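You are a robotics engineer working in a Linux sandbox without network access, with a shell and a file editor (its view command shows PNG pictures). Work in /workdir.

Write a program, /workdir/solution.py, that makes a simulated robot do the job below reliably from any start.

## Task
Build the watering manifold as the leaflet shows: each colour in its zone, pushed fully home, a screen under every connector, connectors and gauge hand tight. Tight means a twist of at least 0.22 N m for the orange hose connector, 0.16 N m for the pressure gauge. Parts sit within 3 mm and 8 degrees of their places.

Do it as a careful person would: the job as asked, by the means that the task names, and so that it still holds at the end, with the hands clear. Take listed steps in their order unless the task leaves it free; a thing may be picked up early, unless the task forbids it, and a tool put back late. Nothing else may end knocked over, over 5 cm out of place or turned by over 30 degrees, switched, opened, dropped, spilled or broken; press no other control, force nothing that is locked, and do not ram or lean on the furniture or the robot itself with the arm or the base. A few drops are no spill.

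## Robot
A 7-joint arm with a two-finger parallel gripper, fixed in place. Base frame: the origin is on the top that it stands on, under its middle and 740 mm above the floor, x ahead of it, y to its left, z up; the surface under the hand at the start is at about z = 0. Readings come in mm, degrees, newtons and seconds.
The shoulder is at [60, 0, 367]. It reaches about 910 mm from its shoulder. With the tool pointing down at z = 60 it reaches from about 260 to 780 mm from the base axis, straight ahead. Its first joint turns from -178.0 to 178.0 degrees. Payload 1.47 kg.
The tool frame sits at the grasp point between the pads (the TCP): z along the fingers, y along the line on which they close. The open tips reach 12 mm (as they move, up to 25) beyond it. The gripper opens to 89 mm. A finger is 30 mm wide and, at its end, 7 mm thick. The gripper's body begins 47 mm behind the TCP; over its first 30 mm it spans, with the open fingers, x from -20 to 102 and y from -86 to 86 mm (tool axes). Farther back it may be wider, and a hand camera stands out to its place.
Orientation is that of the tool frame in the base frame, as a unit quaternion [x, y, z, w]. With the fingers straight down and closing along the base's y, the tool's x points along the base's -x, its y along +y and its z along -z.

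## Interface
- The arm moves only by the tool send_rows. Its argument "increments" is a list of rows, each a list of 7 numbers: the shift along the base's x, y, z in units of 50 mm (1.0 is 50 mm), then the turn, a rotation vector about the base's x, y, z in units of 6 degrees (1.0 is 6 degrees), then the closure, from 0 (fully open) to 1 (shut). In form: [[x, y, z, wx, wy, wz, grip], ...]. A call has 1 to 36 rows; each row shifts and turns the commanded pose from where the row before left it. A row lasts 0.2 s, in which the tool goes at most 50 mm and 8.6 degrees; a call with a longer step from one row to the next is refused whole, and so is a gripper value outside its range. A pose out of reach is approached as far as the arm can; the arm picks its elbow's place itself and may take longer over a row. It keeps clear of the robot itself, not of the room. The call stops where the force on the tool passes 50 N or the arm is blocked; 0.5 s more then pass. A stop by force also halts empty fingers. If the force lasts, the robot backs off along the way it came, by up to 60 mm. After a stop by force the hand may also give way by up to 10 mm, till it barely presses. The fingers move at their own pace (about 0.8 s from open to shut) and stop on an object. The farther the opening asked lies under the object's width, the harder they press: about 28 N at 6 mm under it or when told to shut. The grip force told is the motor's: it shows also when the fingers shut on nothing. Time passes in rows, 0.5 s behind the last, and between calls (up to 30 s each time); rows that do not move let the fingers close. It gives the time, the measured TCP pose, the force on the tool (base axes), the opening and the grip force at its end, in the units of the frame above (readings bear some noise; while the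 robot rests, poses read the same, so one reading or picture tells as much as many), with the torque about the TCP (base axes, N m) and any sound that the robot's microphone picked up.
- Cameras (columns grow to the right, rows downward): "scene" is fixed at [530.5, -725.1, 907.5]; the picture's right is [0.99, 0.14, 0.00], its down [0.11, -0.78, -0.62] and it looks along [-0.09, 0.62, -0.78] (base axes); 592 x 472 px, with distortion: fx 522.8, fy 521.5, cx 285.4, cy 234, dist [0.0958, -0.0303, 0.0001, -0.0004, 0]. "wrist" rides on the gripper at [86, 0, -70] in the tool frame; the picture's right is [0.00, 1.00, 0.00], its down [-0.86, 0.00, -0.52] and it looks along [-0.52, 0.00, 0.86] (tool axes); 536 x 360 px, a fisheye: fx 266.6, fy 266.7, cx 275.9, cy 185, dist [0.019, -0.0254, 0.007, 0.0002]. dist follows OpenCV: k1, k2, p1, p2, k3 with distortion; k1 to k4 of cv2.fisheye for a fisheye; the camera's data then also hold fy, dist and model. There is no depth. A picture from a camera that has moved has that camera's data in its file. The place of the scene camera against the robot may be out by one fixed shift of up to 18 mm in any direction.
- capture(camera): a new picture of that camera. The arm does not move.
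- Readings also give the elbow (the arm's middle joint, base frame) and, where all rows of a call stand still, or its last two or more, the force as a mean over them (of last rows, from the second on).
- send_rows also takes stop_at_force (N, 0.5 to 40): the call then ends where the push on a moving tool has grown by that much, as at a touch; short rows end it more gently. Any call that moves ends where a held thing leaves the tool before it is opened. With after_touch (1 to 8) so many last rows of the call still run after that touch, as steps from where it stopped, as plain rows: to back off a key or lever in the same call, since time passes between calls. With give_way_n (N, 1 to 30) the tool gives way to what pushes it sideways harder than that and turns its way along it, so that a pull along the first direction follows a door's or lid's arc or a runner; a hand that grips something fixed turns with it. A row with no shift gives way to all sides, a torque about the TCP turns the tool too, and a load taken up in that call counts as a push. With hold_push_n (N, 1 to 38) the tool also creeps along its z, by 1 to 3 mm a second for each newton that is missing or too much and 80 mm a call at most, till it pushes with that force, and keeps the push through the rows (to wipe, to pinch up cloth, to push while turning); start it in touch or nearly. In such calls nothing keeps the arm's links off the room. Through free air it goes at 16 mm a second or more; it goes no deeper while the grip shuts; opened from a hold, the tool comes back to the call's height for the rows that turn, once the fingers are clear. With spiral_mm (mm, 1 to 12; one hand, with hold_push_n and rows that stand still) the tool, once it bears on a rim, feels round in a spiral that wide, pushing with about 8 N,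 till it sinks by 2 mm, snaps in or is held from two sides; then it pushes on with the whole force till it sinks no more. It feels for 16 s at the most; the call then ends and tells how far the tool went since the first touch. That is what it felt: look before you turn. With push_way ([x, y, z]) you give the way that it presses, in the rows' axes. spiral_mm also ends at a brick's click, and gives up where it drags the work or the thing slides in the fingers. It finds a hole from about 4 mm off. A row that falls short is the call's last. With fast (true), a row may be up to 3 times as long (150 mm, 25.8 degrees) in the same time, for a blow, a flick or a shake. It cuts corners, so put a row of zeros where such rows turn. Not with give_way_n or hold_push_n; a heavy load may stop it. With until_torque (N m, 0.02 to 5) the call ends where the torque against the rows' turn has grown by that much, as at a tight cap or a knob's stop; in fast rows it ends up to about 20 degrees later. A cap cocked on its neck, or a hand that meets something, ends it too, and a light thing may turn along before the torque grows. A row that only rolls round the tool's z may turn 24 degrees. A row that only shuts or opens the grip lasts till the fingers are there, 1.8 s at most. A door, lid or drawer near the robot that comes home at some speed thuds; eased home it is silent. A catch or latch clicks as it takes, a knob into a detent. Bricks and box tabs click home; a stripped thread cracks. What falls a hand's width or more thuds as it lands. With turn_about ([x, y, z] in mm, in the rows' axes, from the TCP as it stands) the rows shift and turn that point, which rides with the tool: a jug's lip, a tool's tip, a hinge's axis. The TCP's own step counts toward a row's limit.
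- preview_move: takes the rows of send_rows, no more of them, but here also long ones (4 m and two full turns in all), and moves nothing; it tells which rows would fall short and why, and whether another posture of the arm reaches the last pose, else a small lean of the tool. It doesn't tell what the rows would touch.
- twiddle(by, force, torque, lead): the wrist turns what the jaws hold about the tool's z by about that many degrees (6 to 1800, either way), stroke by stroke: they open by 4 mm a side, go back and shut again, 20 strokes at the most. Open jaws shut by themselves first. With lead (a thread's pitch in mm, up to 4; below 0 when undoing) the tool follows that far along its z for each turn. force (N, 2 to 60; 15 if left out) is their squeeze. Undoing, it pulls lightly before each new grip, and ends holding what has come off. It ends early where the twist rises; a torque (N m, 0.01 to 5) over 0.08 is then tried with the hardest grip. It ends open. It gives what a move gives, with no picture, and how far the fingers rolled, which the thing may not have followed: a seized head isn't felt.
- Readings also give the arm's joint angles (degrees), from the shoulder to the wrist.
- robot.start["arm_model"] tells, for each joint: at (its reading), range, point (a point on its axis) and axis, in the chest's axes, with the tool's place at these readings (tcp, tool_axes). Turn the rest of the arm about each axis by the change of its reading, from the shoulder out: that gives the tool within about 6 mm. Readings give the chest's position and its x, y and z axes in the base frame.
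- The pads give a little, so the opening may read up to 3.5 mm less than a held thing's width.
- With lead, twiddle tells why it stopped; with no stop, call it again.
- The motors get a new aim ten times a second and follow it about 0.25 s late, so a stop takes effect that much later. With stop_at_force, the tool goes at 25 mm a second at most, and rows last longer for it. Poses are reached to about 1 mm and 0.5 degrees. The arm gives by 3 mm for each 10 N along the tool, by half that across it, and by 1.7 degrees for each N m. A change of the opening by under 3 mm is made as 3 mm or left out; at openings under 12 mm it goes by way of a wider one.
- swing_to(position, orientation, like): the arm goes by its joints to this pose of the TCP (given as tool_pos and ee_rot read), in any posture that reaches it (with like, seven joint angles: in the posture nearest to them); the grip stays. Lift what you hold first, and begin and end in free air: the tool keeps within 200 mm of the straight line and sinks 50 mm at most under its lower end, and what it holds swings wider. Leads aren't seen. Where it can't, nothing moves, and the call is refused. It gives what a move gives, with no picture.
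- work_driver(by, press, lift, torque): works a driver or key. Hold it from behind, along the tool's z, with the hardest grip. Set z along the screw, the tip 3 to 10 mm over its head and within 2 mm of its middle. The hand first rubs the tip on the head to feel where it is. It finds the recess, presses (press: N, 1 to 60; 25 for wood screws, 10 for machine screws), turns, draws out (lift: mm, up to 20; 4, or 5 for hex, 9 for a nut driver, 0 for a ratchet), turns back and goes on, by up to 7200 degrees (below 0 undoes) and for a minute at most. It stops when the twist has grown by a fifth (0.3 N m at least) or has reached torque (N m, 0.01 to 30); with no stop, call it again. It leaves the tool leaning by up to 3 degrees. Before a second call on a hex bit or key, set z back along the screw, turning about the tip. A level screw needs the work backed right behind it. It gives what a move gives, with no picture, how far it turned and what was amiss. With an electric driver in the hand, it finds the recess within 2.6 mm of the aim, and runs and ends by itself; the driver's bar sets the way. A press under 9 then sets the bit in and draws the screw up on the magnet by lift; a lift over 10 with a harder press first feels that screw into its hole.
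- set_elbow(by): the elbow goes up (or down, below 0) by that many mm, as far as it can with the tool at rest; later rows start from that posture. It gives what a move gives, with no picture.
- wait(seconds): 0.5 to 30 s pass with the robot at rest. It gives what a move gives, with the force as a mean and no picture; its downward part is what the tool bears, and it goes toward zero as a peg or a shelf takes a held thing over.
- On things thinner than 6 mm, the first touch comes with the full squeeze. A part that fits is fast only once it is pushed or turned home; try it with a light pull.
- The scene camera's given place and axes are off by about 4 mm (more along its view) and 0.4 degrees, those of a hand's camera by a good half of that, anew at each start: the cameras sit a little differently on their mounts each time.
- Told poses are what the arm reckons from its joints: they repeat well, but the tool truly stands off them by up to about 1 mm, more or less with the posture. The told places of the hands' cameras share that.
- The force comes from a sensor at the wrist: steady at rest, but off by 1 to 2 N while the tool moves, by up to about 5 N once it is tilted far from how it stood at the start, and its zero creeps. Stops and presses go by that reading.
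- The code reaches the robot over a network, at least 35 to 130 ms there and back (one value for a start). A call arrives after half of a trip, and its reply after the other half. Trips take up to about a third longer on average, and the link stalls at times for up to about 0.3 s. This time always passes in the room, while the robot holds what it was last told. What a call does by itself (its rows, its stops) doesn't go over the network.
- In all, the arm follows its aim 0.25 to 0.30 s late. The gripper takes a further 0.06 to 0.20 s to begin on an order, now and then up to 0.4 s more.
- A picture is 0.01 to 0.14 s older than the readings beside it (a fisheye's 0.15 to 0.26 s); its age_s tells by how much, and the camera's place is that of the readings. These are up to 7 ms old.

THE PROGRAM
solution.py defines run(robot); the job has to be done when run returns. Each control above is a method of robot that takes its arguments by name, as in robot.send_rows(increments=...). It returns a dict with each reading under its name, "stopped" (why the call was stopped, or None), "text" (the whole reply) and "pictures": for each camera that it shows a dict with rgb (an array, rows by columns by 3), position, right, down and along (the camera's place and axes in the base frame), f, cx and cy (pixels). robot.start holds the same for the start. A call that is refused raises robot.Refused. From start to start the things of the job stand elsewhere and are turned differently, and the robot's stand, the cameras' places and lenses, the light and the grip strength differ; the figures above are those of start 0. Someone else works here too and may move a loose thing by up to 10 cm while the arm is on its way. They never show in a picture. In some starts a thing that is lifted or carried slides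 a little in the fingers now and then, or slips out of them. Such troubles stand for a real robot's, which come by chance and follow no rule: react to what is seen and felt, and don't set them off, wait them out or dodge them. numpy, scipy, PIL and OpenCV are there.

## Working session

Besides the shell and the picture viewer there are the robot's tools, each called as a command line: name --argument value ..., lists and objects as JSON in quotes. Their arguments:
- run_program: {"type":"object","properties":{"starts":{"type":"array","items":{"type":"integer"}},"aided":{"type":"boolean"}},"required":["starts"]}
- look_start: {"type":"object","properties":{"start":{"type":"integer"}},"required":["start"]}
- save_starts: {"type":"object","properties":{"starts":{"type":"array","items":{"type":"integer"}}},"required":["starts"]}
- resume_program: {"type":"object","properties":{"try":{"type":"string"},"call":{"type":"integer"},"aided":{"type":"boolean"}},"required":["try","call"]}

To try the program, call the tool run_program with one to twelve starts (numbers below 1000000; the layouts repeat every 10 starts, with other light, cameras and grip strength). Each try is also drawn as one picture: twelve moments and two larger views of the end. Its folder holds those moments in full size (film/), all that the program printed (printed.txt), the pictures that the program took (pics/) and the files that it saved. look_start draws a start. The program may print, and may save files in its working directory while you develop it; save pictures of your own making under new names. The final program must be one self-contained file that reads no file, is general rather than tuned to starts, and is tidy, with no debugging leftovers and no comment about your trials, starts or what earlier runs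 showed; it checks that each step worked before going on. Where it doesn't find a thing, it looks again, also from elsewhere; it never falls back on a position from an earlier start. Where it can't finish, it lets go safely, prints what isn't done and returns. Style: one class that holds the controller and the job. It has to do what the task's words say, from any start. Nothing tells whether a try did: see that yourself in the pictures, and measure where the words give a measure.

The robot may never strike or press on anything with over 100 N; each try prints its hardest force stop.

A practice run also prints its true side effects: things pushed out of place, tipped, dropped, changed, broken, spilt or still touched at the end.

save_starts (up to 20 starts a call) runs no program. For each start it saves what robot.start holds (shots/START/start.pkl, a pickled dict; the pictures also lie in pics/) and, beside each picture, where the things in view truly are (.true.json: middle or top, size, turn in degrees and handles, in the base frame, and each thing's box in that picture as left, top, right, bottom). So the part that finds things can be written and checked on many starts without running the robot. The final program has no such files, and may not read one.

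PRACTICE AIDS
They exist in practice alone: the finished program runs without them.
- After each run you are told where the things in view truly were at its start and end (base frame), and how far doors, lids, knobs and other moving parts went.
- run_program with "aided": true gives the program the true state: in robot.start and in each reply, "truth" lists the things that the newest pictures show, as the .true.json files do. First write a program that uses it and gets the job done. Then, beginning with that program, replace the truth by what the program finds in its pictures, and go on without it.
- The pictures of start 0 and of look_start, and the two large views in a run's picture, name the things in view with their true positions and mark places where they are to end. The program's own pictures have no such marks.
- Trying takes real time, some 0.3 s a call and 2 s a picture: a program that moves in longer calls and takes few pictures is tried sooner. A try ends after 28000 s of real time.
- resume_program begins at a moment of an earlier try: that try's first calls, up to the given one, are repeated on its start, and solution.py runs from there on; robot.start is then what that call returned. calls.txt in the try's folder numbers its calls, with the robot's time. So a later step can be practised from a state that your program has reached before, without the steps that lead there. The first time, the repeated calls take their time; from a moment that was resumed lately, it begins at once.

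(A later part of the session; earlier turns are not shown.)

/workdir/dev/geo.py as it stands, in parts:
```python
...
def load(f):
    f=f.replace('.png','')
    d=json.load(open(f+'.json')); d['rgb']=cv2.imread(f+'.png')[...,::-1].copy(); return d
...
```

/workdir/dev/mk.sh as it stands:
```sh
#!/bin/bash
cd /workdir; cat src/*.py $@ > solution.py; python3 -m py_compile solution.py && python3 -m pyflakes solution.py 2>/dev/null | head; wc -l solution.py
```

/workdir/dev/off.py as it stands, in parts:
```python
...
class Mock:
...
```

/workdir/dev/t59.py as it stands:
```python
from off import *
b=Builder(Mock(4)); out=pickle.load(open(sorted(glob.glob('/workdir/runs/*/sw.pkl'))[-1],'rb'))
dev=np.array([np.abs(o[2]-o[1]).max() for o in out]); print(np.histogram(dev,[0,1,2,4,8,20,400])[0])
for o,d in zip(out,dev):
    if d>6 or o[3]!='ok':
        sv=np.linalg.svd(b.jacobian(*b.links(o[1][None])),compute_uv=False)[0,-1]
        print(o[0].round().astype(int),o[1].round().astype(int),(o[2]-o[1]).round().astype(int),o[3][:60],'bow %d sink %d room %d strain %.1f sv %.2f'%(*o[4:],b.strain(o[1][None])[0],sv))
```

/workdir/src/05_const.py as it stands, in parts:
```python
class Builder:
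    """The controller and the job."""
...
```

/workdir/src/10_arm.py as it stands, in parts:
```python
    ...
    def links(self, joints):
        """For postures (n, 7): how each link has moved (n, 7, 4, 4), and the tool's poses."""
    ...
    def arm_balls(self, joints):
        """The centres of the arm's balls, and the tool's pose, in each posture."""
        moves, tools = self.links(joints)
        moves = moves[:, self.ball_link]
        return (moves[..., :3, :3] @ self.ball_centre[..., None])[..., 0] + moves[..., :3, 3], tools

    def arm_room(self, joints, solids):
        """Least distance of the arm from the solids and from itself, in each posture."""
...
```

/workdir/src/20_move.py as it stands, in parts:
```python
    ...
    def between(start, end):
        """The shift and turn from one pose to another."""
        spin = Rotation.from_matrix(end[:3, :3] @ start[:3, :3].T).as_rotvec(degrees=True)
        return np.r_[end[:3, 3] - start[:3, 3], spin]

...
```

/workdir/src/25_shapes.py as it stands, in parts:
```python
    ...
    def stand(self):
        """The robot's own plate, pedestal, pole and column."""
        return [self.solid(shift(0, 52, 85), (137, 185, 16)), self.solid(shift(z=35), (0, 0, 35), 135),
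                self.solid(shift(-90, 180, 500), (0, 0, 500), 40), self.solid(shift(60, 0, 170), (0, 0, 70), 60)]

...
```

```bash
cd /workdir && cat src/60_fit.py
```

```text
    # ---------------------------------------------------------------- fitting

    def stack(self, port):
        """The parts at a port, from below."""
        return [part for part in self.fitted if part.port == port]

    def mouth(self, port):
        """The frame on top of what there is at a port, with x to the labels."""
        tops = [apply(inverse(self.manifold) @ part.pose, self.shapes[part.kind].length * Z)[2]
                for part in self.stack(port)]
        return self.manifold @ shift(self.PORTS[port], 0, max(tops, default=self.RIM)) @ turn(Z, -90)

    def bring(self, kind, port):
        """Fetches a part and leaves it in the mouth of its port; a threaded one with its thread caught."""
        mouth, fit = self.mouth(port), self.FITS[kind.split()[-1]]
        turns = np.arange(-180, 180, 15)
        seats = mouth @ shift(z=-fit.held) @ turn(Z, turns)
        self.fetch(kind, seats)
        tool = self.carry(seats, np.abs(turns) / 150 * ("valve" in kind), 240 * (kind in self.THREADS))
        if kind != "screen" and self.has_slid():  # a screen is squeezed out of its shape
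            raise Setback(f"the {kind} has slid in the fingers")
        self.retreat, over = shift(z=45) @ tool, shift(z=fit.held + 4) @ tool
        if self.line(over, step=4, stop_at_force=4):
            raise Setback(f"the {kind} met something on its way down")
        self.trim(over)
        self.heard, unloaded = "", self.force[2]

        def depth():
            return mouth[2, 3] - (self.pose @ self.in_hand)[2, 3]

        self.line(shift(z=-4) @ tool, step=1, stop_at_force=3)
        if depth() < max(fit.least + 1, fit.held - 6) or kind in self.THREADS:
            self.send(np.zeros((3, 6)), hold_push_n=fit.push, spiral_mm=4, push_way=[0, 0, -1])
            self.relieve(unloaded)
        if depth() < fit.least:
            raise Setback(f"the {kind} does not go into its place")
        if kind in self.THREADS:
            axis = (self.pose @ self.in_hand)[:3, 3] - self.pose[:3, 3]
            self.screw(min(260, self.spare_roll()), turn_about=axis.tolist(), until_torque=0.15)
            if not self.holds_fast(unloaded):
                raise Setback(f"the thread of the {kind} has not caught")
        part = self.held
        part.port, part.home, part.tries = port, mouth @ shift(z=-fit.home), 0
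        if kind == "gauge":
            part.home[:2, 3] = (self.pose @ self.in_hand)[:2, 3]
        self.let_go(self.fitted)
        return part

    def relieve(self, unloaded):
        """Rises till the tool barely presses."""
        for _ in range(4):
            if self.force[2] - unloaded > 2:
                self.send([[0, 0, 0.25 * (self.force[2] - unloaded), 0, 0, 0], [0] * 6, [0] * 6])

    def holds_fast(self, unloaded):
        """Whether the held part bears a light pull."""
        self.relieve(unloaded)
        for _ in range(8):
            self.send([[0, 0, 0.7, 0, 0, 0], [0] * 6, [0] * 6])
            if self.force[2] < unloaded - 2.5:
                return True
        return False

    def from_above(self, part, height, gap, headings, turning=0):
        """Brings the fingertips straight over a height on a fitted part, ready to turn it by so many
        degrees (clockwise). Returns the tool's pose at that height."""
        self.open_to(gap)
        tools = part.home @ hand((0, 0, height + self.tip(gap)), headings)
        top = self.stack(part.port)[-1]
        rise = self.shapes[top.kind].length + top.home[2, 3] - part.home[2, 3] - height + 25
        turns = np.linspace(0, turning, 1 + int(abs(turning) + 19) // 20)
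        ways = np.stack([shift(z=rise) @ tools] + [tools @ turn(Z, degrees) for degrees in turns], 1)
        room = self.hand_room(ways, self.riding(gap), self.solids(*self.stack(part.port))).min(1)
        way = self.go(ways, np.where(room > 2, np.maximum(0, 12 - room) / 2, np.inf))
        self.trim(way[0])
        self.retreat = way[0]
        return way[1]

    def feel(self, tool):
        """Lowers the tool to about a pose till it touches: how far above the pose that is."""
        if not self.line(shift(z=7) @ tool, step=3, stop_at_force=4):
            self.line(shift(z=-6) @ tool, step=0.8, stop_at_force=3)
        return self.pose[2, 3] - tool[2, 3]

    def press(self, part, force):
        """Presses on a fitted part with the shut fingers, step by step harder up to a force or till it snaps in.
        Tells how far it then stands above its home."""
        tool = self.from_above(part, self.shapes[part.kind].length, 0, np.arange(0, 360, 30))
        above = self.feel(tool)
        if force and above > -3.5:
            unloaded, pushed = self.force, np.zeros(3)
            for _ in range(30):
                load = self.force - unloaded
                if load[2] > (15 if "snap" in self.heard else force):
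                    break
                aside = 0.4 * (tool - self.pose)[:2, 3] + 0.12 * load[:2]  # the arm gives sideways under a load
                step = np.r_[np.clip(aside, -1, 1), -1.5 if load[2] < 10 else -0.8]
                pushed += step
                self.send([[*step, 0, 0, 0], [0] * 6, [0] * 6])
            self.send([[*-pushed / 4, 0, 0, 0]] * 4 + [[0, 0, 3, 0, 0, 0]])
            self.trim(shift(z=self.pose[2, 3] - tool[2, 3]) @ tool)
            above = self.feel(tool)
        self.back_off()
        return above

    def push_home(self, part):
        """Pushes a riser or a valve till it snaps in; feels whether a screen lies on its seat. What is not home is
        taken out again. Both ends of a riser look alike, but it snaps in one way up only."""
        snaps = part.kind != "screen"
        above = self.press(part, 41 * snaps)
        if above < (-3.5 if snaps else -1.3):
            self.forget(part)
            raise Setback(f"the {part.kind} is not in its place")
        part.pose = shift(z=above) @ part.home @ turn(Z, heading((inverse(part.home) @ part.pose)[:, 0]))
        if "snap" in self.heard if snaps else above < 1.5:
            return
        if "riser" in part.kind and above < 4:
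            self.tops[part.kind] = -Z
        plan = self.plan_grasp(part, *self.resting_places(*self.stances(part.kind)), to_fit=False)
        if plan:
            self.grasp(part, plan)
        raise Setback(f"the {part.kind} has not gone home")

    def spare_roll(self):
        """How far the last joint can still turn the tool clockwise."""
        return self.high[6] - 15 - self.joints[6]

    def screw(self, degrees, push=5, **options):
        """Turns the tool clockwise, pushing lightly; tells how far it has turned."""
        before, rows = heading(self.pose[:, 0]), int(degrees / 8) + 1
        self.send([[0] * 6] * 2 + [[0, 0, 0, 0, 0, -degrees / rows]] * rows, hold_push_n=push, **options)
        return (before - heading(self.pose[:, 0]) + 20) % 360 - 20

    def clasp(self, part, tool, width):
        """Shuts the fingers on a fitted part."""
        if self.line(tool, step=5, stop_at_force=5):
            raise Setback(f"the fingers met something on their way to the {part.kind}")
        self.trim(tool)
        self.open_to(0)
        if abs(self.gap - width) > 4:
            raise Setback(f"the fingers did not shut on the {part.kind} as they should")

    def screw_home(self, part):
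        """Runs a threaded part down, stroke by stroke, and tightens it."""
        thread, (low, _, radius) = self.THREADS[part.kind], self.shapes[part.kind].grips[0]
        tool = self.from_above(part, low + 4.5, 2 * radius + 12, np.arange(0, 360, 15), 240)
        turned, seated = 0, False
        while True:
            self.clasp(part, shift(*tool[:3, 3]) @ hand((0, 0, 0), heading(-self.pose[:, 0])), 2 * radius)
            if seated:
                break
            turned += self.screw(min(250, self.spare_roll() - 12), until_torque=0.12) + self.screw(10)
            seated = self.twist > 0.11 or turned > 360 * thread.turns
            self.open_to(2 * radius + 12)
            rows = int((self.joints[6] + (60 if seated else 130)) / 20)
            self.send([[0, 0, 0, 0, 0, 20]] * max(rows, 0))
        part.tries += 1
        twist = self.tighten(thread.tight + 0.09, thread.aside and thread.aside + 3 * min(part.tries - 1, 2))
        self.open_to(2 * radius + 12)
        self.back_off()
        if twist < thread.tight + 0.04:
            raise Setback(f"the {part.kind} has taken a twist of only {twist:.2f} N m")
        part.pose = part.home

    def tighten(self, wanted, aside):
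        """Turns on in small steps till a twist holds, and tells the twist reached. A valve would turn along on its
        riser before that, so the hand first pushes it aside till it binds, and afterwards sets it upright again."""
        unloaded, step, steps, idle = self.force, 2 * self.pose[:3, 1], 0, self.twist
        while steps < 10 and np.hypot(*(self.force - unloaded)[:2]) < aside:
            self.send([[*step, 0, 0, 0], [0] * 6, [0] * 6])
            steps += 1
        idle, last, held = (idle + self.twist) / 2, 0.0, 0.0
        for _ in range(14):
            self.send([[0, 0, 0, 0, 0, -1.25]] * 2 + [[0] * 6] * 2)
            held, last = max(held, min(last, self.twist - idle)), self.twist - idle
            if held >= wanted or "crack" in self.heard:
                break
        self.send([[*-steps * step / 4, 0, 0, 0.5]] * 4)
        self.aim = self.pose.copy()
        return held

    def measure_handle(self, valve):
        """By how many degrees a fitted valve's handle is turned from its place, anticlockwise. It is seen from
        straight above, beside the connector, whose middle shows how the two lean."""
        connector, level = self.stack(valve.port)[-1], 50.4
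        views = [self.aim_camera(apply(valve.home, level * Z), 190, slants=(0,))]
        seen = self.refine(self.shapes[connector.kind], connector.home, views, 2 * np.eye(6)[:2])
        lean = (seen - connector.home)[:3, 3]
        marks = [(x, y, level, colour, 1) for x in (26, 28, 30, 32) for y in (-2.5, 0, 2.5)
                 for colour in ("black", "dark")]
        marks += [(x, y, level, "black", -1) for x in (28, 30, 32) for y in (-6.5, -5, 5, 6.5)]
        marks += [(21.5, y, level, self.VALVES[valve.port], 2) for y in range(-4, 5, 2)]
        turns = np.arange(-180, 180, 0.5)
        shown = self.cover(self.pattern(marks), shift(*0.6 * lean) @ valve.home @ turn(Z, turns), views)[0]
        if shown.max() < 14:
            raise Setback(f"the handle of the {valve.kind} is not to be seen")
        off = heading(np.maximum(0, shown - 0.75 * shown.max()) @ turn(Z, turns)[:, :2, 0])
        valve.pose = shift(z=valve.pose[2, 3] - valve.home[2, 3]) @ valve.home @ turn(Z, off)
        return off

    def align(self, valve):
        """Turns a fitted valve, by its body, till the handle points to the labels."""
        _, high, radius = self.shapes[valve.kind].grips[1]
        for _ in range(4):
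            off = self.measure_handle(valve)
            if abs(off) < 3.5:
                return
            tool = self.from_above(valve, high - 11, 2 * radius + 9, off + np.array([-25, 0, 25, 155, 180, 205]), off)
            self.clasp(valve, tool, 2 * radius)
            self.line(tool @ turn(Z, off + 0.5 * np.sign(off)), step=6)
            valve.pose = valve.pose @ turn(Z, -off)
            self.open_to(2 * radius + 9)
            self.retreat = shift(z=self.retreat[2, 3] - tool[2, 3]) @ self.aim
            self.back_off()
        raise Setback(f"the handle of the {valve.kind} stays turned")
```

run_program --starts '[4]' --aided true

```text
start 4: the program ran to its end; ended at 1040 s after 500 calls; force stops 0; side effects: none; picture: runs/060_start4/film.png
truly, at the start (base frame, mm): filter screen middle [40.0, -429.0, 9.0], turned 151.0 degrees; filter screen middle [322.0, -190.0, 9.0], turned -19.0 degrees; filter screen middle [320.0, -256.0, 9.0], turned -162.0 degrees; white riser middle [100.0, -345.0, 13.0], turned 85.0 degrees; red shut-off valve middle [38.0, -700.0, 16.0], turned 171.0 degrees; orange hose connector middle [374.0, -455.0, 20.0], turned 136.0 degrees; grey riser middle [374.0, -335.0, 13.0], turned -35.0 degrees; blue shut-off valve middle [45.0, -513.0, 16.0], turned 52.0 degrees; orange hose connector middle [80.0, -280.0, 20.0], turned 82.0 degrees; purple riser middle [149.0, -219.0, 13.0], turned 158.0 degrees; green shut-off valve middle [197.0, -705.0, 16.0], turned 6.0 degrees; orange hose connector middle [86.0, -607.0, 20.0], turned 38.0 degrees; pressure gauge middle [271.0, -712.0, 22.0], turned -93.0 degrees; plywood screen holder middle [167.0, -490.0, 13.0], turned -90.0 degrees
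truly, at the end (base frame, mm): filter screen middle [40.0, -429.0, 9.0], turned 151.0 degrees; filter screen middle [322.0, -190.0, 9.0], turned -19.0 degrees; filter screen middle [320.0, -256.0, 9.0], turned -162.0 degrees; white riser middle [100.0, -345.0, 13.0], turned 85.0 degrees; red shut-off valve middle [38.0, -700.0, 16.0], turned 171.0 degrees; orange hose connector middle [374.0, -455.0, 20.0], turned 136.0 degrees; grey riser middle [374.0, -335.0, 13.0], turned -35.0 degrees; blue shut-off valve middle [45.0, -513.0, 16.0], turned 52.0 degrees; orange hose connector middle [80.0, -280.0, 20.0], turned 82.0 degrees; purple riser middle [149.0, -219.0, 13.0], turned 158.0 degrees; green shut-off valve middle [197.0, -705.0, 16.0], turned 6.0 degrees; orange hose connector middle [86.0, -607.0, 20.0], turned 38.0 degrees; pressure gauge middle [271.0, -712.0, 22.0], turned -93.0 degrees
500
```

```bash
cd /workdir/dev && export OMP_NUM_THREADS=1 OPENBLAS_NUM_THREADS=1 && python3 t59.py; cd ..; dev/mk.sh
```

```text
[ 85 110 116  98  41  50]
[-45 -15  22  78 123  60  51] [-95  -5  -1  47  68  62  56] [ 8  0 -7  0 -2  0  0] ok bow 86 sink 0 room 60 strain 0.9 sv 0.17
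[-93 -10  19  68  53  20  30] [-97   1 -37  97  37  31  14] [-15   0  15   0   0   0   0] ok bow 119 sink 0 room 60 strain 0.2 sv 0.26
[-130  -35  -15   77    3   56   26] [-131   -6   35   45  -19   82   47] [ 6  0 -5  0 -2  0  0] ok bow 50 sink 0 room 60 strain 3.8 sv 0.08
[-125   -5   31   45  -20   82   47] [-106   35  -12    4  -47   75   12] [-19 -40  43  41  27   6  35] refused it found no way there; nothing moved bow 77 sink 0 room 60 strain 6.1 sv 0.11
[-125   -5   31   45  -20   82   47] [-131  -40    4   20   -4   99   23] [ 2 -1  5  3 -6 -1  1] ok bow 68 sink 0 room 60 strain 7.2 sv 0.02
[-129  -42    9   23  -11   98   25] [-124  -57   26   40   47   46   34] [-13  18 -30 -36  30  14  11] ok bow 66 sink 0 room 60 strain 2.7 sv 0.12
[-155  -67   44   72   32  -77  -21] [-151    5   66   71  -28  -51  -58] [ 8 -1 -9  0  0 -1  2] ok bow 107 sink 0 room 36 strain 2.1 sv 0.15
[-166   30   50  102  -34  -67  -21] [-171  -17   59  158   35  -52   14] [10  4 -8 -1  2 -3 -5] ok bow 77 sink 0 room 54 strain 6.3 sv 0.17
[-161  -13   51  157   38  -55    8] [-133  -55    6  177   42  -41    5] [ -30  -12    9  -20  128   46 -126] ok bow 30 sink 0 room 30 strain 6.0 sv 0.17
[-163  -67   14  158  170    5 -121] [-168  -62   23  142  132   49 -136] [10  4 -4 -1  0 -7 -6] ok bow 50 sink 0 room 60 strain 5.6 sv 0.37
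[-149  -58   13   91   83   35  -75] [-138  -52    9   75   77   62  -95] [ 6  1  2  0 -7 -5  1] ok bow 10 sink 0 room 60 strain 0.4 sv 0.31
[-136   -4   25   94    8   60   80] [-171  -14   -6  123  -25   43   60] [ 7  0 -6  0 -2  1  2] ok bow 115 sink 0 room 60 strain 4.7 sv 0.38
[-163  -15  -16  120  -27   16   17] [-146   -4   20   93    2   39   41] [ 7  1 -7 -1 -2  1  2] ok bow 69 sink 0 room 60 strain 0.1 sv 0.30
[-101  -27 -169   72   19    8   11] [-161  -10 -103  124   28  -41    6] [ -3 -19  16  -4  10  -9 -27] ok bow 35 sink 0 room 60 strain 5.3 sv 0.13
[-155  -45   15   26  -38   29   16] [-171  -24   40   20  -14   13   10] [ 5 -1 -1  3 -8 -2  4] ok bow 35 sink 0 room 60 strain 12.2 sv 0.01
[-144   29   53    2   -1    3   -6] [-160   22   43    5  -49  -55   -1] [ 0  0 -6  0  6  0  1] ok bow 88 sink 0 room 60 strain 8.6 sv 0.08
[-169    8   80  111   21   51   28] [-171   63  124  142   33   -9   31] [ 57 -92 -96  -6  79  73 -31] ok bow 86 sink 8 room 60 strain 7.1 sv 0.30
[-114  -28   28  136  112   64    0] [-154  -38   31  122  129   51  -54] [ 6  2 -3 -1 -1 -3 -2] ok bow 35 sink 0 room 60 strain 1.7 sv 0.39
[-148  -36   27  121  127   48  -56] [-171  -77   12  164  126   54  -93] [11  2 -5 -1 -1 -9 -7] ok bow 23 sink 0 room 44 strain 8.0 sv 0.34
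[-116  -53   19  167  110   -2  -94] [-114  -70    8  177   49  -42  -78] [ -2  16  11 -10  61  40 -16] refused it found no way there; nothing moved bow 43 sink 0 room 21 strain 6.6 sv 0.16
[-116  -53   19  167  110   -2  -94] [-126  -82   21  140  105   -2  -87] [ 44  16  -2   2 -28 -41   6] ok bow 60 sink 0 room 24 strain 5.0 sv 0.10
[-96 -48  27 115  68   5 -20] [-120  -68   24   93  101  -59   40] [ 34  19  14  -1 -33 -32  -4] ok bow 106 sink 0 room 59 strain 1.4 sv 0.26
[-86 -50  38  92  68 -90  36] [-101  -71   55   75    4  -78  -18] [  8  33  47   3 -36   8 -41] ok bow 100 sink 0 room 11 strain 2.8 sv 0.31
[-99  28  95  97  25 -66   2] [-115   -2  108   36   65  -63   -9] [  4  -2 -10  -1   6   2   0] ok bow 71 sink 0 room 56 strain 8.6 sv 0.02
[-111   -3   99   35   71  -61   -9] [-133   -9  135   54   28  -62   11] [ 22   6 -37 -19  43   2 -20] refused it found no way there; nothing moved bow 23 sink 0 room 60 strain 4.2 sv 0.15
[-132   11  146    2  100  -45   46] [-114  -11  131   30  113  -32   50] [-2  2  8  2 -9 -1  4] ok bow 55 sink 0 room 60 strain 10.6 sv 0.01
[-98  23 -51  11  43  50  46] [ -97   56 -122    1   -7   35   66] [ 27  -6  40  37 -79  -3  28] ok bow 82 sink 0 room 60 strain 8.2 sv 0.15
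[-70  50 -82  38 -87  32  93] [-86  -3 -36  23 -64   6  97] [ 17   1 -16  -1   0   0  -1] ok bow 107 sink 0 room 60 strain 6.8 sv 0.02
[-37 -23  53  74 -33 162 -12] [ 14  11  -2  27  -5 131   8] [-7  0 12  0 -4  0  1] ok bow 48 sink 0 room 19 strain 6.1 sv 0.03
[-19 -13   9  66 -18 108 -65] [ -5   1 -10  83 -33  98 -73] [-16   0  16   0   0   0   0] ok bow 13 sink 0 room 60 strain 0.0 sv 0.33
[-39  -7 -15  84  20 106 -14] [ -9   1 -55  41  16  78 -44] [-32   0  33   0  -1   0   1] ok bow 49 sink 0 room 60 strain 5.8 sv 0.04
[-84  -7 -36  49  49 102 -42] [-108   -5  -42   20   56   59   23] [ 14  -1  -4  -1 -11  -1   2] ok bow 59 sink 0 room 60 strain 8.1 sv 0.01
[-106   12 -108    5   34   62    7] [-129   17 -136   16   20   46    1] [  5  -1   7   1 -13  -1   2] ok bow 32 sink 0 room 60 strain 9.8 sv 0.03
[-124   17 -129   17    7   45    3] [ -67    0 -132    1   39   19    0] [-7  0 11  0 -4  0  0] ok bow 73 sink 0 room 60 strain 14.6 sv 0.01
[ -75    0 -121    1   36   19    0] [ -51    3 -120    1   24   83  -17] [-3  0  6  0 -3  0  0] ok bow 42 sink 0 room 60 strain 13.6 sv 0.02
[-93  17 -42  59 -56 -15  14] [-72   2   1  49 -59  63 -19] [ 15   0 -17   0   1   0   0] ok bow 47 sink 0 room 60 strain 0.8 sv 0.17
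[ 34   6  -2  23  46 141 -96] [  58   -5   -5   44   39  152 -123] [-14   0  11   0   2   1  -1] ok bow 8 sink 0 room 46 strain 1.6 sv 0.14
[  44   -5    6   43   41  152 -124] [  33   15  -12   70   52  112 -120] [-5  0  7  0 -1 -1  1] ok bow 49 sink 0 room 44 strain 0.0 sv 0.27
[ -14  -19  -32  115    4   93 -108] [ -90    2   18   99   31   33 -117] [ 15   0 -15   0   1   0   0] ok bow 71 sink 0 room 60 strain 0.1 sv 0.28
[ 32 -55 -15 177  30   9  50] [ 36 -87 -21 125  -8  70  69] [ -5  32   6  52  37 -62 -19] refused it found no way there; nothing moved bow 105 sink 0 room 27 strain 2.1 sv 0.45
[ 32 -55 -15 177  30   9  50] [105 -52 -71 154  15  -9 104] [  1   0   3  -1  14   0 -12] ok bow 48 sink 0 room 39 strain 1.2 sv 0.33
[ 87 -44 -36 154 -37  16  94] [ 97 -19 -39  98 -48  60 110] [-6  1  4  0  3 -2 -2] ok bow 30 sink 0 room 60 strain 0.3 sv 0.32
[ 56 -32 -18  81 -36  18  16] [ 65 -63 -19  67 -47  21  67] [-31  13 -14   0  88  -1 -52] ok bow 52 sink 0 room 60 strain 0.7 sv 0.26
[ 57 -46 -30   1  20  26 -88] [ 17 -57  -2  10  50  -3 -45] [ 0 -2  8  3 -7 -2 -2] ok bow 48 sink 0 room 60 strain 9.2 sv 0.02
[ 25 -55  38   6   0  74 -36] [ 50 -54  59   1  -1  13 -61] [ 0  0 -5  0  6  0 -1] ok bow 89 sink 0 room 60 strain 6.7 sv 0.16
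[  8 -13  50   0   4 -59  33] [-16  17  78  31 -47 -80 -36] [  5  -4 -21   0  16  -3   4] ok bow 57 sink 0 room 31 strain 9.0 sv 0.02
[-12  14  58  31 -32 -83 -32] [-21   3  78  35 -37 -70 -43] [ 14  -1 -18  -1   3   0   1] ok bow 9 sink 0 room 25 strain 7.7 sv 0.02
[ -7   3  60  34 -34 -70 -42] [  6  20  20  76 -17 -62  -1] [-129  -85   40    2   44    5   81] ok bow 84 sink 0 room 43 strain 0.1 sv 0.33
[-147  -27   10   42   -9  -36   48] [-120    3   -2   51   -7  -22    1] [-11   0  12   0   0   0  -1] ok bow 81 sink 0 room 60 strain 3.9 sv 0.07
[-113   13   44   94   24  -23    4] [-148    0   76   94  -27    9  -36] [ 13   0 -13   0   0   0  -1] ok bow 40 sink 0 room 60 strain 6.4 sv 0.04
[  38   -6   34   80   -8   40 -110] [  39  -73  -14  139   -9   42 -135] [-24   4   8  -1  33   3 -25] ok bow 64 sink 0 room 51 strain 1.2 sv 0.46
[ 68  26  53  30  27 138   0] [ 57  -3  13  33  19  84 -34] [-9  1  8 -2  0  1  0] ok bow 86 sink 0 room 60 strain 4.7 sv 0.06
[ 36  -3  37  78  84 128   4] [ 34  21  33 114  63 135 -18] [ 81  13 -96  -5  12  31 -17] ok bow 44 sink 0 room 60 strain 0.2 sv 0.50
[  70   25 -119   94   74  129  -15] [  5  13 -84  80 114 134 -10] [-3 -3  6 -1 -4 -3 -1] ok bow 48 sink 0 room 60 strain 3.7 sv 0.12
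[-89  16 -61  71  53  48  68] [ -74   89 -101   53   92   20   34] [ -1 -19  35   6 -55 -18  19] ok bow 86 sink 0 room 18 strain 2.5 sv 0.18
[-85  42 -28  24  51  14  71] [-55  65  -8   1  81  25  71] [ -3 -22  18  34  14  -4 -32] ok bow 63 sink 0 room 60 strain 6.9 sv 0.12
[-104   34   24   62   88   59   -3] [-141  -40   29   89   81   56  -74] [ 6  2 -1  0 -5 -4  1] ok bow 108 sink 0 room 60 strain 0.3 sv 0.35
[-134  -38   29   89   76   52  -73] [-150   16   40   79  127   60  -53] [ 15 -53 -11  10 -51  -8 -20] refused it found no way there; nothing moved bow 52 sink 0 room 60 strain 1.3 sv 0.32
[-116  -21   -4   76   88   69  -51] [-50   2  13  19  23  56 -66] [-9 -2  7  3  2 -1 -1] ok bow 93 sink 0 room 60 strain 7.2 sv 0.02
[-59   0  20  22  25  55 -67] [-76 -14 -13  67  36 104 -92] [ 7  0 -4  0 -2 -1  1] ok bow 84 sink 0 room 60 strain 0.1 sv 0.24
[-69 -15 -17  67  34 103 -92] [ -13    1    9   40   28   72 -125] [-13   0  14   0  -1   0   0] ok bow 108 sink 0 room 60 strain 2.6 sv 0.10
[ -26    2   23   40   26   72 -124] [-58 -16 -10  25  -2 111 -55] [ 32  17  33  16  28 -39 -70] refused it found no way there; nothing moved bow 98 sink 0 room 60 strain 7.2 sv 0.01
[-41  11 124 128 -25   5 -49] [ -61   24  132  128   -1   -6 -101] [ 1  1 -2  0 -6  0  5] ok bow 14 sink 0 room 60 strain 3.0 sv 0.20
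[-60  24 131 128  -7  -6 -96] [ -55   74  121  135   45   37 -110] [-26 -36   3  -4  34  34 -18] ok bow 47 sink 21 room 49 strain 2.3 sv 0.40
[ -9   3  82 103  88  81 -67] [-31  -1  28  57  94 110 -43] [-15   0  14   0   0   0   0] ok bow 115 sink 0 room 60 strain 0.9 sv 0.19
[-84  -7  33  63  34 112 -44] [-56  20   1  44  94  88 -16] [-28 -27  31  19 -60  24 -27] refused it found no way there; nothing moved bow 19 sink 0 room 60 strain 1.6 sv 0.15
[-142  -30   56   62  -56   87   28] [-133  -61   75  107  -29  106   -8] [  4  18   8  -2 -10  10  13] ok bow 64 sink 0 room 60 strain 1.5 sv 0.42
[-88 -62  58 120  21 121   4] [-106  -28   81  131  -84  103    1] [ 18 -34 -22 -10 105  19   3] refused it found no way there; nothing moved bow 87 sink 0 room 60 strain 1.2 sv 0.23
[-55   5 107  71 -45 137  26] [-65   2 113  88 -85 155 -14] [  9   3  -6 -17  40 -18  40] refused it found no way there; nothing moved bow 22 sink 0 room 35 strain 3.2 sv 0.18
[ 26  -1  43 136  80 139 -11] [-36  -5  32  67  40 124 -48] [10  0 -9  0 -1 -1  1] ok bow 107 sink 0 room 60 strain 0.2 sv 0.25
[-19  -9   2  59  76 148 -17] [-31  -1  33  74  72  78 -36] [ 12  -8 -31 -15   4  70  19] refused it found no way there; nothing moved bow 26 sink 0 room 52 strain 0.3 sv 0.26
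[-19  -9   2  59  76 148 -17] [ 44  19  16  48  94 121  55] [-64 -28 -14  11 -18  27 -72] refused it found no way there; nothing moved bow 54 sink 0 room 52 strain 1.1 sv 0.17
[-19  -9   2  59  76 148 -17] [ -8 -18 -27 121 145 163  32] [-11  10  29 -62 -70 -15 -49] refused it found no way there; nothing moved bow 48 sink 0 room 25 strain 3.2 sv 0.39
[-21 -23  10  71  82 110  26] [-40   2   1  62 111 105  36] [ 19 -26   9   8 -29   5 -11] refused it found no way there; nothing moved bow 30 sink 0 room 60 strain 0.5 sv 0.26
[-35 -13 -38  56  90  99   5] [-81   4  40  20  89  73  48] [ 22  -1 -34   1  11   2   0] ok bow 78 sink 0 room 60 strain 8.4 sv 0.00
[-59   3   6  20 100  75  48] [-58 -27  -3  60  41 103  19] [ -1  30   9 -40  59 -28  29] refused it found no way there; nothing moved bow 56 sink 0 room 60 strain 0.1 sv 0.22
[-59   3   6  20 100  75  48] [-22   8  28  53  10 122 -13] [ 6 -1 -8  0  2  0 -1] ok bow 97 sink 0 room 60 strain 0.9 sv 0.17
[  8  36 -32  34  18 -80  23] [ -5  22 -19  32 -32 -83  71] [  6   0 -15   1   9  -2   2] ok bow 17 sink 0 room 24 strain 7.8 sv 0.04
[-135   18  -70   32  -25    2   46] [-154    9  -55   42  -11  -32   79] [ 19   8 -14 -10 -15  34 -33] refused it found no way there; nothing moved bow 15 sink 0 room 60 strain 5.6 sv 0.06
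[ -89    2  -29    1 -139  -48   39] [ -72    5   38   23 -160  -80   72] [ 14  -1 -23   2   9   0  -2] ok bow 76 sink 0 room 30 strain 13.5 sv 0.00
[-126    2  -52   74  -87    7   31] [-107   29 -116   43 -112  -11   18] [ 4 -2  2  3  2  3 -7] ok bow 76 sink 0 room 60 strain 8.3 sv 0.04
[-138   59  -92   29  -90  -60    7] [-167   81  -58    1  -50  -50    8] [ 22 -13   1  48   7 -14 -23] ok bow 65 sink 18 room 26 strain 10.5 sv 0.12
[-92  12 -86  69 -47 -57  65] [-108   42  -94   36  -60  -33   47] [ 1 -2  7  3 -3  2 -6] ok bow 25 sink 0 room 60 strain 7.6 sv 0.03
[-62  10   3 108 -40 -83  47] [-50  15  14  51  -3 -47 -26] [  6  -1 -11   0   2   0   4] ok bow 49 sink 0 room 26 strain 0.5 sv 0.19
[ 47  13 -21  54  12 -14  -8] [ 48  61   0  28 -24 -56 -42] [  4   1 -20  -1  14   0   6] ok bow 58 sink 0 room 60 strain 6.2 sv 0.03
[ 57  18 -26  66  15 -54 -77] [ 76  -2 -12  87  94 -53 -67] [-8  0  8  0  0  0  0] ok bow 76 sink 0 room 60 strain 0.6 sv 0.20
[ 68  -2  -5  87  94 -53 -67] [ 34  10  17  99  49 -77 -51] [ 33 -12 -22 -12  45  24 -16] refused it found no way there; nothing moved bow 17 sink 0 room 37 strain 1.0 sv 0.33
[-48  26 141  49   0  71  66] [-78  89 144 110  27  20  72] [ 30 -63  -3 -61 -27  52  -5] refused it found no way there; nothing moved bow 69 sink 0 room 19 strain 3.3 sv 0.38
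[-24  51 125 109 -16  61  89] [-27  85 147  87 -15  41  70] [-37 -41 -35  -5  87  25 -42] ok bow 89 sink 0 room 31 strain 3.4 sv 0.32
[ 36  43  48  71   6  81 101] [ 11  -6  54  64  16  43 109] [ 6  1 -4  0 -3  0  1] ok bow 89 sink 0 room 60 strain 2.5 sv 0.12
[ 17  -5  50  63  13  43 110] [ 42  22  72  94  10 -24  68] [  4  26  35 -11  37 -13 -75] ok bow 58 sink 0 room 60 strain 1.2 sv 0.20
[ 69  66 101  69  65  -7 -35] [ 13  30  88 126 -18 -61 -94] [ 137  -57 -141   -3  179  102  193] ok bow 91 sink 0 room 60 strain 1.2 sv 0.28
[150 -28 -53 123 161  42  99] [171 -51 -55 100 171  29  67] [-26  22   6   2  -6   5  35] ok bow 32 sink 0 room 60 strain 13.1 sv 0.34
[ 66  18 -59  98  10 138  44] [ 69 -70 -47 131  16 100 -12] [-21  19   5  -2  12   9 -19] ok bow 19 sink 0 room 53 strain 1.3 sv 0.51
[ 48 -51 -42 129  28 109 -32] [ 16 -61 -93 137  48  73 -23] [ 28  45 -37  -4  25  38 -18] ok bow 88 sink 0 room 26 strain 2.0 sv 0.43
[ -11   84 -110   79   43  102   41] [ -31   75 -117  110  120   72  115] [  8 -20   9  -2 -13 -17  -7] ok bow 86 sink 8 room 32 strain 2.9 sv 0.47
[-59  50 -89 116 109  14  84] [-53  50 -91  94  52 -68 102] [-1 -8  8 -1 -5 -6 -6] ok bow 103 sink 0 room 52 strain 1.4 sv 0.29
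[  8 -39 -23 117   7 -19   6] [  0 -76 -66 104  27   7  89] [-10  37 -22  -7  63  32 -31] ok bow 102 sink 0 room 45 strain 2.0 sv 0.35
[ 17 -44 -64  47  47 -76   4] [ -3  -1 -65  30  31 -33 -40] [-7  0  5  0  1  0  2] ok bow 101 sink 0 room 39 strain 7.2 sv 0.02
[-58  18  14  37  72 -61 -52] [-98  73 -18  37  42 -48 -75] [-54  -1 100  42 125 107 137] ok bow 86 sink 0 room 16 strain 4.3 sv 0.07
[-152   72   82   79  167   59   62] [-155    1   74  107  148   83   43] [ 7 -1 -8  0  0  0  0] ok bow 116 sink 0 room 42 strain 4.8 sv 0.14
[-147    0   67  107  148   83   44] [-112   -7   53   93  171  131   17] [ 7  1 -7  0 -2  0 -1] ok bow 60 sink 0 room 60 strain 8.4 sv 0.20
[-77  15 -27  44 129   0  99] [-67  17 -20  27 142  22 130] [-4  1  7 -2 -4 -1  1] ok bow 30 sink 0 room 60 strain 6.7 sv 0.05
[ -9  19 -42  40 114 -12  64] [  2   9 -33  21  77 -13  30] [  6   1 -16  -1  12   2  -2] ok bow 35 sink 0 room 60 strain 6.1 sv 0.04
[ 12 -20 -33  45  56 -39 -12] [ 29  13 -24  22  62 -38  22] [-3  0  6  0 -3 -1 -1] ok bow 31 sink 0 room 60 strain 6.8 sv 0.02
[ 31  -2 -34   6  33 -48  74] [ 21   0 -12  44  12 -46 109] [ 13   0 -13   0   0   0   1] ok bow 36 sink 0 room 60 strain 1.7 sv 0.13
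[  4 -16 -66  91  27 -84  55] [ 27 -67 -66 117 -25 -66   6] [-5 13 -8 -2  2 -5 16] ok bow 48 sink 0 room 24 strain 1.6 sv 0.39
[ 22 -54 -74 115 -22 -71  21] [ 43 -77 -44 163   2 -62  17] [-5  4 -1  0 -4  0  8] ok bow 75 sink 0 room 43 strain 2.7 sv 0.30
[ -3  32 -81  30 -42  53  35] [-21  39 -32   1 -57  66  30] [ 10 -23  18  40 -34   0  18] ok bow 42 sink 0 room 60 strain 6.8 sv 0.12
[-11  16 -14  40 -90  66  48] [ 33  -6 -62  36 -64  12 143] [-6  1  4  1  3 -1  0] ok bow 53 sink 0 room 60 strain 6.3 sv 0.04
[-49   4  16  63 -74 -64 116] [-59 -24   8  39 -32 -52 100] [ 10  28   8  24 -43 -12  16] refused it found no way there; nothing moved bow 82 sink 0 room 59 strain 3.2 sv 0.09
[-162  -11  -11  125  -64    3   -9] [-171    4   16   93   31    1  -70] [ 13   0 -13   0   3   1  -2] ok bow 26 sink 0 room 60 strain 8.0 sv 0.09
[-171  -66   47   66  -59   72  -38] [-151  -88   24   79  -57  106    4] [ 10   6  12  -1 -12  10   4] ok bow 33 sink 0 room 24 strain 2.4 sv 0.33
[-140  -82   36   79  -70  116    9] [-141  -71   32  105  -14   78  -59] [ 32  20   5  -3 -31  16  23] ok bow 50 sink 0 room 36 strain 1.2 sv 0.39
[-24 -20   6  44 -89 -38 -29] [-54 -11 -17  26 -67 -61 -12] [ 13  -1   1   2 -12   3  -3] ok bow 19 sink 0 room 60 strain 7.5 sv 0.01
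[-42 -12 -16  28 -80 -58 -15] [-38  11   2  23 -40 -51  43] [  5   0 -11   0   5  -1   2] ok bow 31 sink 0 room 60 strain 7.2 sv 0.01
[-44  -6 -24  87 -74 -37 120] [ -8 -30 -72  96 -50 -41 138] [-55  31  21  -8   8 -21  35] ok bow 67 sink 0 room 60 strain 1.1 sv 0.20
[-83 -15  -3  84  -1   4 126] [-55   5 -27  25  61  81  91] [-9  2 10 -3 -1  1  1] ok bow 104 sink 0 room 60 strain 7.0 sv 0.02
[-64   7 -17  22  60  82  92] [-25  -1 -20  25  60   9 141] [-16   0  15  -1   2   1   0] ok bow 61 sink 0 room 60 strain 6.0 sv 0.03
1639 solution.py
```

```bash
cd /workdir/dev && export OMP_NUM_THREADS=1 OPENBLAS_NUM_THREADS=1 && cat > t60.py <<'E'
from off import *
b=Builder(Mock(4)); out=pickle.load(open(sorted(glob.glob('/workdir/runs/*/sw.pkl'))[-1],'rb'))
Q=np.array([o[1] for o in out]); R=np.array([o[2] for o in out]); Q0=np.array([o[0] for o in out])
A,T=b.arm_balls(Q); B,_=b.arm_balls(R); T0=b.links(Q0)[1]
d=np.linalg.norm(A-B,axis=2).max(1); ok=np.array([o[3]=='ok' for o in out])
print(np.histogram(d[ok],[0,2,5,10,15,20,30,50,100,1000])[0])
for k in np.flatnonzero((d>25)|~ok):
    print('%3d'%k,'ok ' if ok[k] else 'REF','%4d'%d[k],Q[k].round().astype(int),'tool',T[k,:3,3].round().astype(int),'z',T[k,:3,2].round(1),'x',T[k,:3,0].round(1),'rot %d'%np.linalg.norm(b.between(T0[k],T[k])[3:]),'self %d'%b.arm_room(Q[k:k+1],b.stand())[0])
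print(np.percentile(T[:,2,3],[0,10,25,50,75,90,100]))
E
python3 t60.py
```

```text
[ 66 182 126  39  22  11   4   6  26]
 16 REF  217 [-106   35  -12    4  -47   75   12] tool [-270 -458  931] z [-1.  -0.3 -0.1] x [-0.  -0.4  0.9] rot 58 self 60
 18 ok   115 [-124  -57   26   40   47   46   34] tool [ 522  199 1044] z [ 0.6 -0.5  0.5] x [-0.4  0.3  0.8] rot 87 self 60
 32 ok    26 [-171  -17   59  158   35  -52   14] tool [-230 -382  467] z [-0.8 -0.6 -0.1] x [-0.2  0.2  0.9] rot 66 self 60
 33 ok   164 [-133  -55    6  177   42  -41    5] tool [-249 -162  541] z [-0.9 -0.4  0.1] x [-0.2  0.6  0.8] rot 23 self 30
 34 ok    47 [-168  -62   23  142  132   49 -136] tool [-122 -343  749] z [-0.2 -0.9  0.4] x [0.7 0.1 0.7] rot 79 self 60
 58 ok    90 [-161  -10 -103  124   28  -41    6] tool [140 621 577] z [ 0.2  1.  -0. ] x [ 0.6 -0.1  0.8] rot 21 self 60
 72 ok   375 [-171   63  124  142   33   -9   31] tool [ 291 -456  570] z [ 0.9 -0.5 -0. ] x [-0.5 -0.8 -0.4] rot 60 self 60
 74 ok    59 [-171  -77   12  164  126   54  -93] tool [-162 -240  647] z [-0.4 -0.8  0.4] x [-0.   0.4  0.9] rot 59 self 50
 76 REF  112 [-114  -70    8  177   49  -42  -78] tool [-165 -194  609] z [-0.8 -0.6  0.3] x [ 0.5 -0.3  0.8] rot 57 self 24
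 77 ok   221 [-126  -82   21  140  105   -2  -87] tool [  27 -202  819] z [-0.3 -0.8  0.5] x [0.3 0.4 0.9] rot 54 self 60
 80 ok   156 [-120  -68   24   93  101  -59   40] tool [ 71  89 961] z [-0.7 -0.1  0.7] x [-0.7 -0.1 -0.7] rot 118 self 60
 81 ok   145 [-101  -71   55   75    4  -78  -18] tool [388 554 752] z [0.1 0.9 0.3] x [-0.6  0.3 -0.8] rot 93 self 33
 85 REF  208 [-133   -9  135   54   28  -62   11] tool [ 343  -21 1114] z [ 0.  -0.3  1. ] x [-0.9 -0.4 -0.1] rot 36 self 60
 93 ok   122 [ -97   56 -122    1   -7   35   66] tool [ -76 -694  897] z [-0.5 -0.4  0.8] x [ 0.8 -0.   0.5] rot 107 self 60
106 ok    38 [ -9   1 -55  41  16  78 -44] tool [ 327 -395  915] z [ 0.6 -0.6 -0.5] x [0.7 0.1 0.7] rot 72 self 60
149 REF  410 [ 36 -87 -21 125  -8  70  69] tool [252 -69 714] z [ 0.8  0.5 -0.3] x [ 0.6 -0.8  0.1] rot 21 self 60
158 ok   148 [ 65 -63 -19  67 -47  21  67] tool [ 129 -329 1120] z [ 0.6 -0.   0.8] x [-0.2 -1.   0.1] rot 74 self 60
178 ok    28 [-16  17  78  31 -47 -80 -36] tool [  98   24 1080] z [-0.7 -0.1  0.7] x [-0.7  0.2 -0.7] rot 98 self 31
180 ok   224 [  6  20  20  76 -17 -62  -1] tool [565 246 917] z [0.4 0.4 0.8] x [-0.8 -0.3  0.5] rot 81 self 60
204 ok   121 [  39  -73  -14  139   -9   42 -135] tool [342  80 696] z [ 0.8  0.5 -0.3] x [-0.6  0.5 -0.6] rot 30 self 60
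214 ok   169 [ 34  21  33 114  63 135 -18] tool [ 14 338 501] z [-0.8 -0.4  0.3] x [-0.5  0.8 -0.3] rot 42 self 60
225 ok    98 [ -74   89 -101   53   92   20   34] tool [-196 -823  455] z [-0.6 -0.8 -0.2] x [-0.5  0.2  0.9] rot 79 self 60
229 ok   119 [-55  65  -8   1  81  25  71] tool [ 551 -639  752] z [ 0.8 -0.5  0.3] x [-0.2 -0.7 -0.7] rot 76 self 60
232 REF  491 [-150   16   40   79  127   60  -53] tool [-114 -626  836] z [ 0.4 -0.7  0.6] x [-0.9 -0.2  0.3] rot 101 self 60
237 REF  349 [-58 -16 -10  25  -2 111 -55] tool [ 105 -201  955] z [ 0.3 -0.8 -0.5] x [0.8 0.  0.5] rot 121 self 37
243 ok   202 [ -55   74  121  135   45   37 -110] tool [259 372 620] z [-0.6  0.8  0.2] x [-0.1 -0.3  0.9] rot 83 self 60
248 REF  189 [-56  20   1  44  94  88 -16] tool [ 541 -269  895] z [0.8 0.6 0.1] x [ 0.4 -0.6  0.7] rot 70 self 60
251 ok    87 [-133  -61   75  107  -29  106   -8] tool [ 240 -246  572] z [-1.  -0.2 -0.1] x [ 0.2 -1.  -0.1] rot 74 self 60
253 REF  220 [-106  -28   81  131  -84  103    1] tool [ 299 -307  594] z [-0.6 -0.6  0.5] x [ 0.5 -0.8 -0.4] rot 92 self 60
261 REF  115 [-65   2 113  88 -85 155 -14] tool [328  24 724] z [-0.3 -1.  -0.1] x [ 0.9 -0.2 -0.3] rot 46 self 35
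289 REF  203 [-31  -1  33  74  72  78 -36] tool [545 235 801] z [ 0.3  0.9 -0.2] x [0.6 0.1 0.8] rot 47 self 60
290 REF  466 [ 44  19  16  48  94 121  55] tool [ 66 419 847] z [-1.   0.  -0.1] x [ 0.   0.9 -0.5] rot 72 self 60
291 REF  343 [ -8 -18 -27 121 145 163  32] tool [187 -66 830] z [-0.7  0.6  0.5] x [0.8 0.5 0.4] rot 72 self 25
293 REF  306 [-40   2   1  62 111 105  36] tool [453  -7 960] z [0.3 0.9 0.2] x [ 1.  -0.3 -0.1] rot 42 self 60
296 ok    27 [-81   4  40  20  89  73  48] tool [ 322    6 1144] z [0.7 0.6 0.3] x [ 0.5 -0.8  0.3] rot 33 self 60
297 REF  163 [-58 -27  -3  60  41 103  19] tool [ 298 -101  896] z [ 0.8 -0.1 -0.6] x [ 0.3 -0.8  0.6] rot 71 self 26
308 REF  146 [-154    9  -55   42  -11  -32   79] tool [-248    5 1186] z [-0.3 -0.1  0.9] x [0.7 0.6 0.3] rot 52 self 15
320 ok   127 [-167   81  -58    1  -50  -50    8] tool [-609 -402  417] z [-0.5 -0.9 -0.1] x [ 0.9 -0.5 -0.2] rot 59 self 60
335 ok    26 [ 48  61   0  28 -24 -56 -42] tool [453 580 774] z [0.1 0.6 0.8] x [-1.   0.1  0.1] rot 57 self 60
338 REF  199 [ 34  10  17  99  49 -77 -51] tool [533 250 768] z [ 0.9 -0.1  0.5] x [-0.5 -0.1  0.9] rot 43 self 37
371 REF  471 [-78  89 144 110  27  20  72] tool [453 -64 890] z [0.2 0.7 0.7] x [ 0.8  0.3 -0.5] rot 75 self 60
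373 ok   246 [-27  85 147  87 -15  41  70] tool [449 207 910] z [-0.3  0.8  0.5] x [ 0.8  0.5 -0.2] rot 76 self 60
385 ok   121 [ 42  22  72  94  10 -24  68] tool [-33 680 754] z [-0.2  1.   0.2] x [ 0.9  0.3 -0.2] rot 42 self 60
387 ok   189 [ 13  30  88 126 -18 -61 -94] tool [ 37 573 672] z [-0.2  0.9  0.5] x [-0.9 -0.3  0.2] rot 170 self 60
388 ok   134 [171 -51 -55 100 171  29  67] tool [154 532 865] z [-0.   0.7  0.7] x [-0.9 -0.3  0.3] rot 18 self 60
397 ok   130 [ 69 -70 -47 131  16 100 -12] tool [219  96 534] z [-0.5  0.7 -0.5] x [0.6 0.7 0.4] rot 139 self 60
398 ok   230 [ 16 -61 -93 137  48  73 -23] tool [ 311 -287  437] z [0.8 0.5 0.3] x [ 0.5 -0.8 -0.1] rot 112 self 44
403 ok   100 [ -31   75 -117  110  120   72  115] tool [ -25 -646  542] z [-0.  -0.9 -0.4] x [-0.1  0.4 -0.9] rot 153 self 60
405 ok    36 [-53  50 -91  94  52 -68 102] tool [-129 -459  850] z [-0.4 -0.2  0.9] x [-0.7  0.7 -0.1] rot 95 self 52
411 ok   175 [  0 -76 -66 104  27   7  89] tool [-139 -611  672] z [ 0.4 -0.8  0.3] x [ 0.2 -0.3 -0.9] rot 139 self 21
419 ok   231 [-98  73 -18  37  42 -48 -75] tool [-241 -756  533] z [-0.6 -0.7  0.4] x [ 0.8 -0.3  0.6] rot 119 self 60
447 ok    65 [ 27 -67 -66 117 -25 -66   6] tool [  39 -504  810] z [ 0.  -0.6  0.8] x [-1.   0.2  0.1] rot 42 self 56
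448 ok    31 [ 43 -77 -44 163   2 -62  17] tool [ 337 -208  705] z [ 0.7 -0.3  0.6] x [-0.4 -0.9  0.1] rot 73 self 60
462 ok   126 [-21  39 -32   1 -57  66  30] tool [ 458 -348 1002] z [-0.1 -1.   0.3] x [0.2 0.3 0.9] rot 17 self 60
465 REF  430 [-59 -24   8  39 -32 -52 100] tool [  53  289 1141] z [0.1 0.7 0.7] x [-0.9 -0.2  0.3] rot 62 self 16
479 ok    55 [-151  -88   24   79  -57  106    4] tool [286 162 839] z [-0.9  0.4  0.2] x [ 0.1 -0.1  1. ] rot 77 self 60
480 ok   162 [-141  -71   32  105  -14   78  -59] tool [ 103 -222  783] z [-0.9 -0.4 -0.2] x [ 0.5 -0.9 -0.1] rot 109 self 60
488 ok   135 [ -8 -30 -72  96 -50 -41 138] tool [  50 -477  931] z [ 0.4 -0.7  0.7] x [-0.7 -0.7 -0.3] rot 63 self 42
[ 324.11  445.44  588.31  800.21 1011.39 1135.32 1266.48]
```

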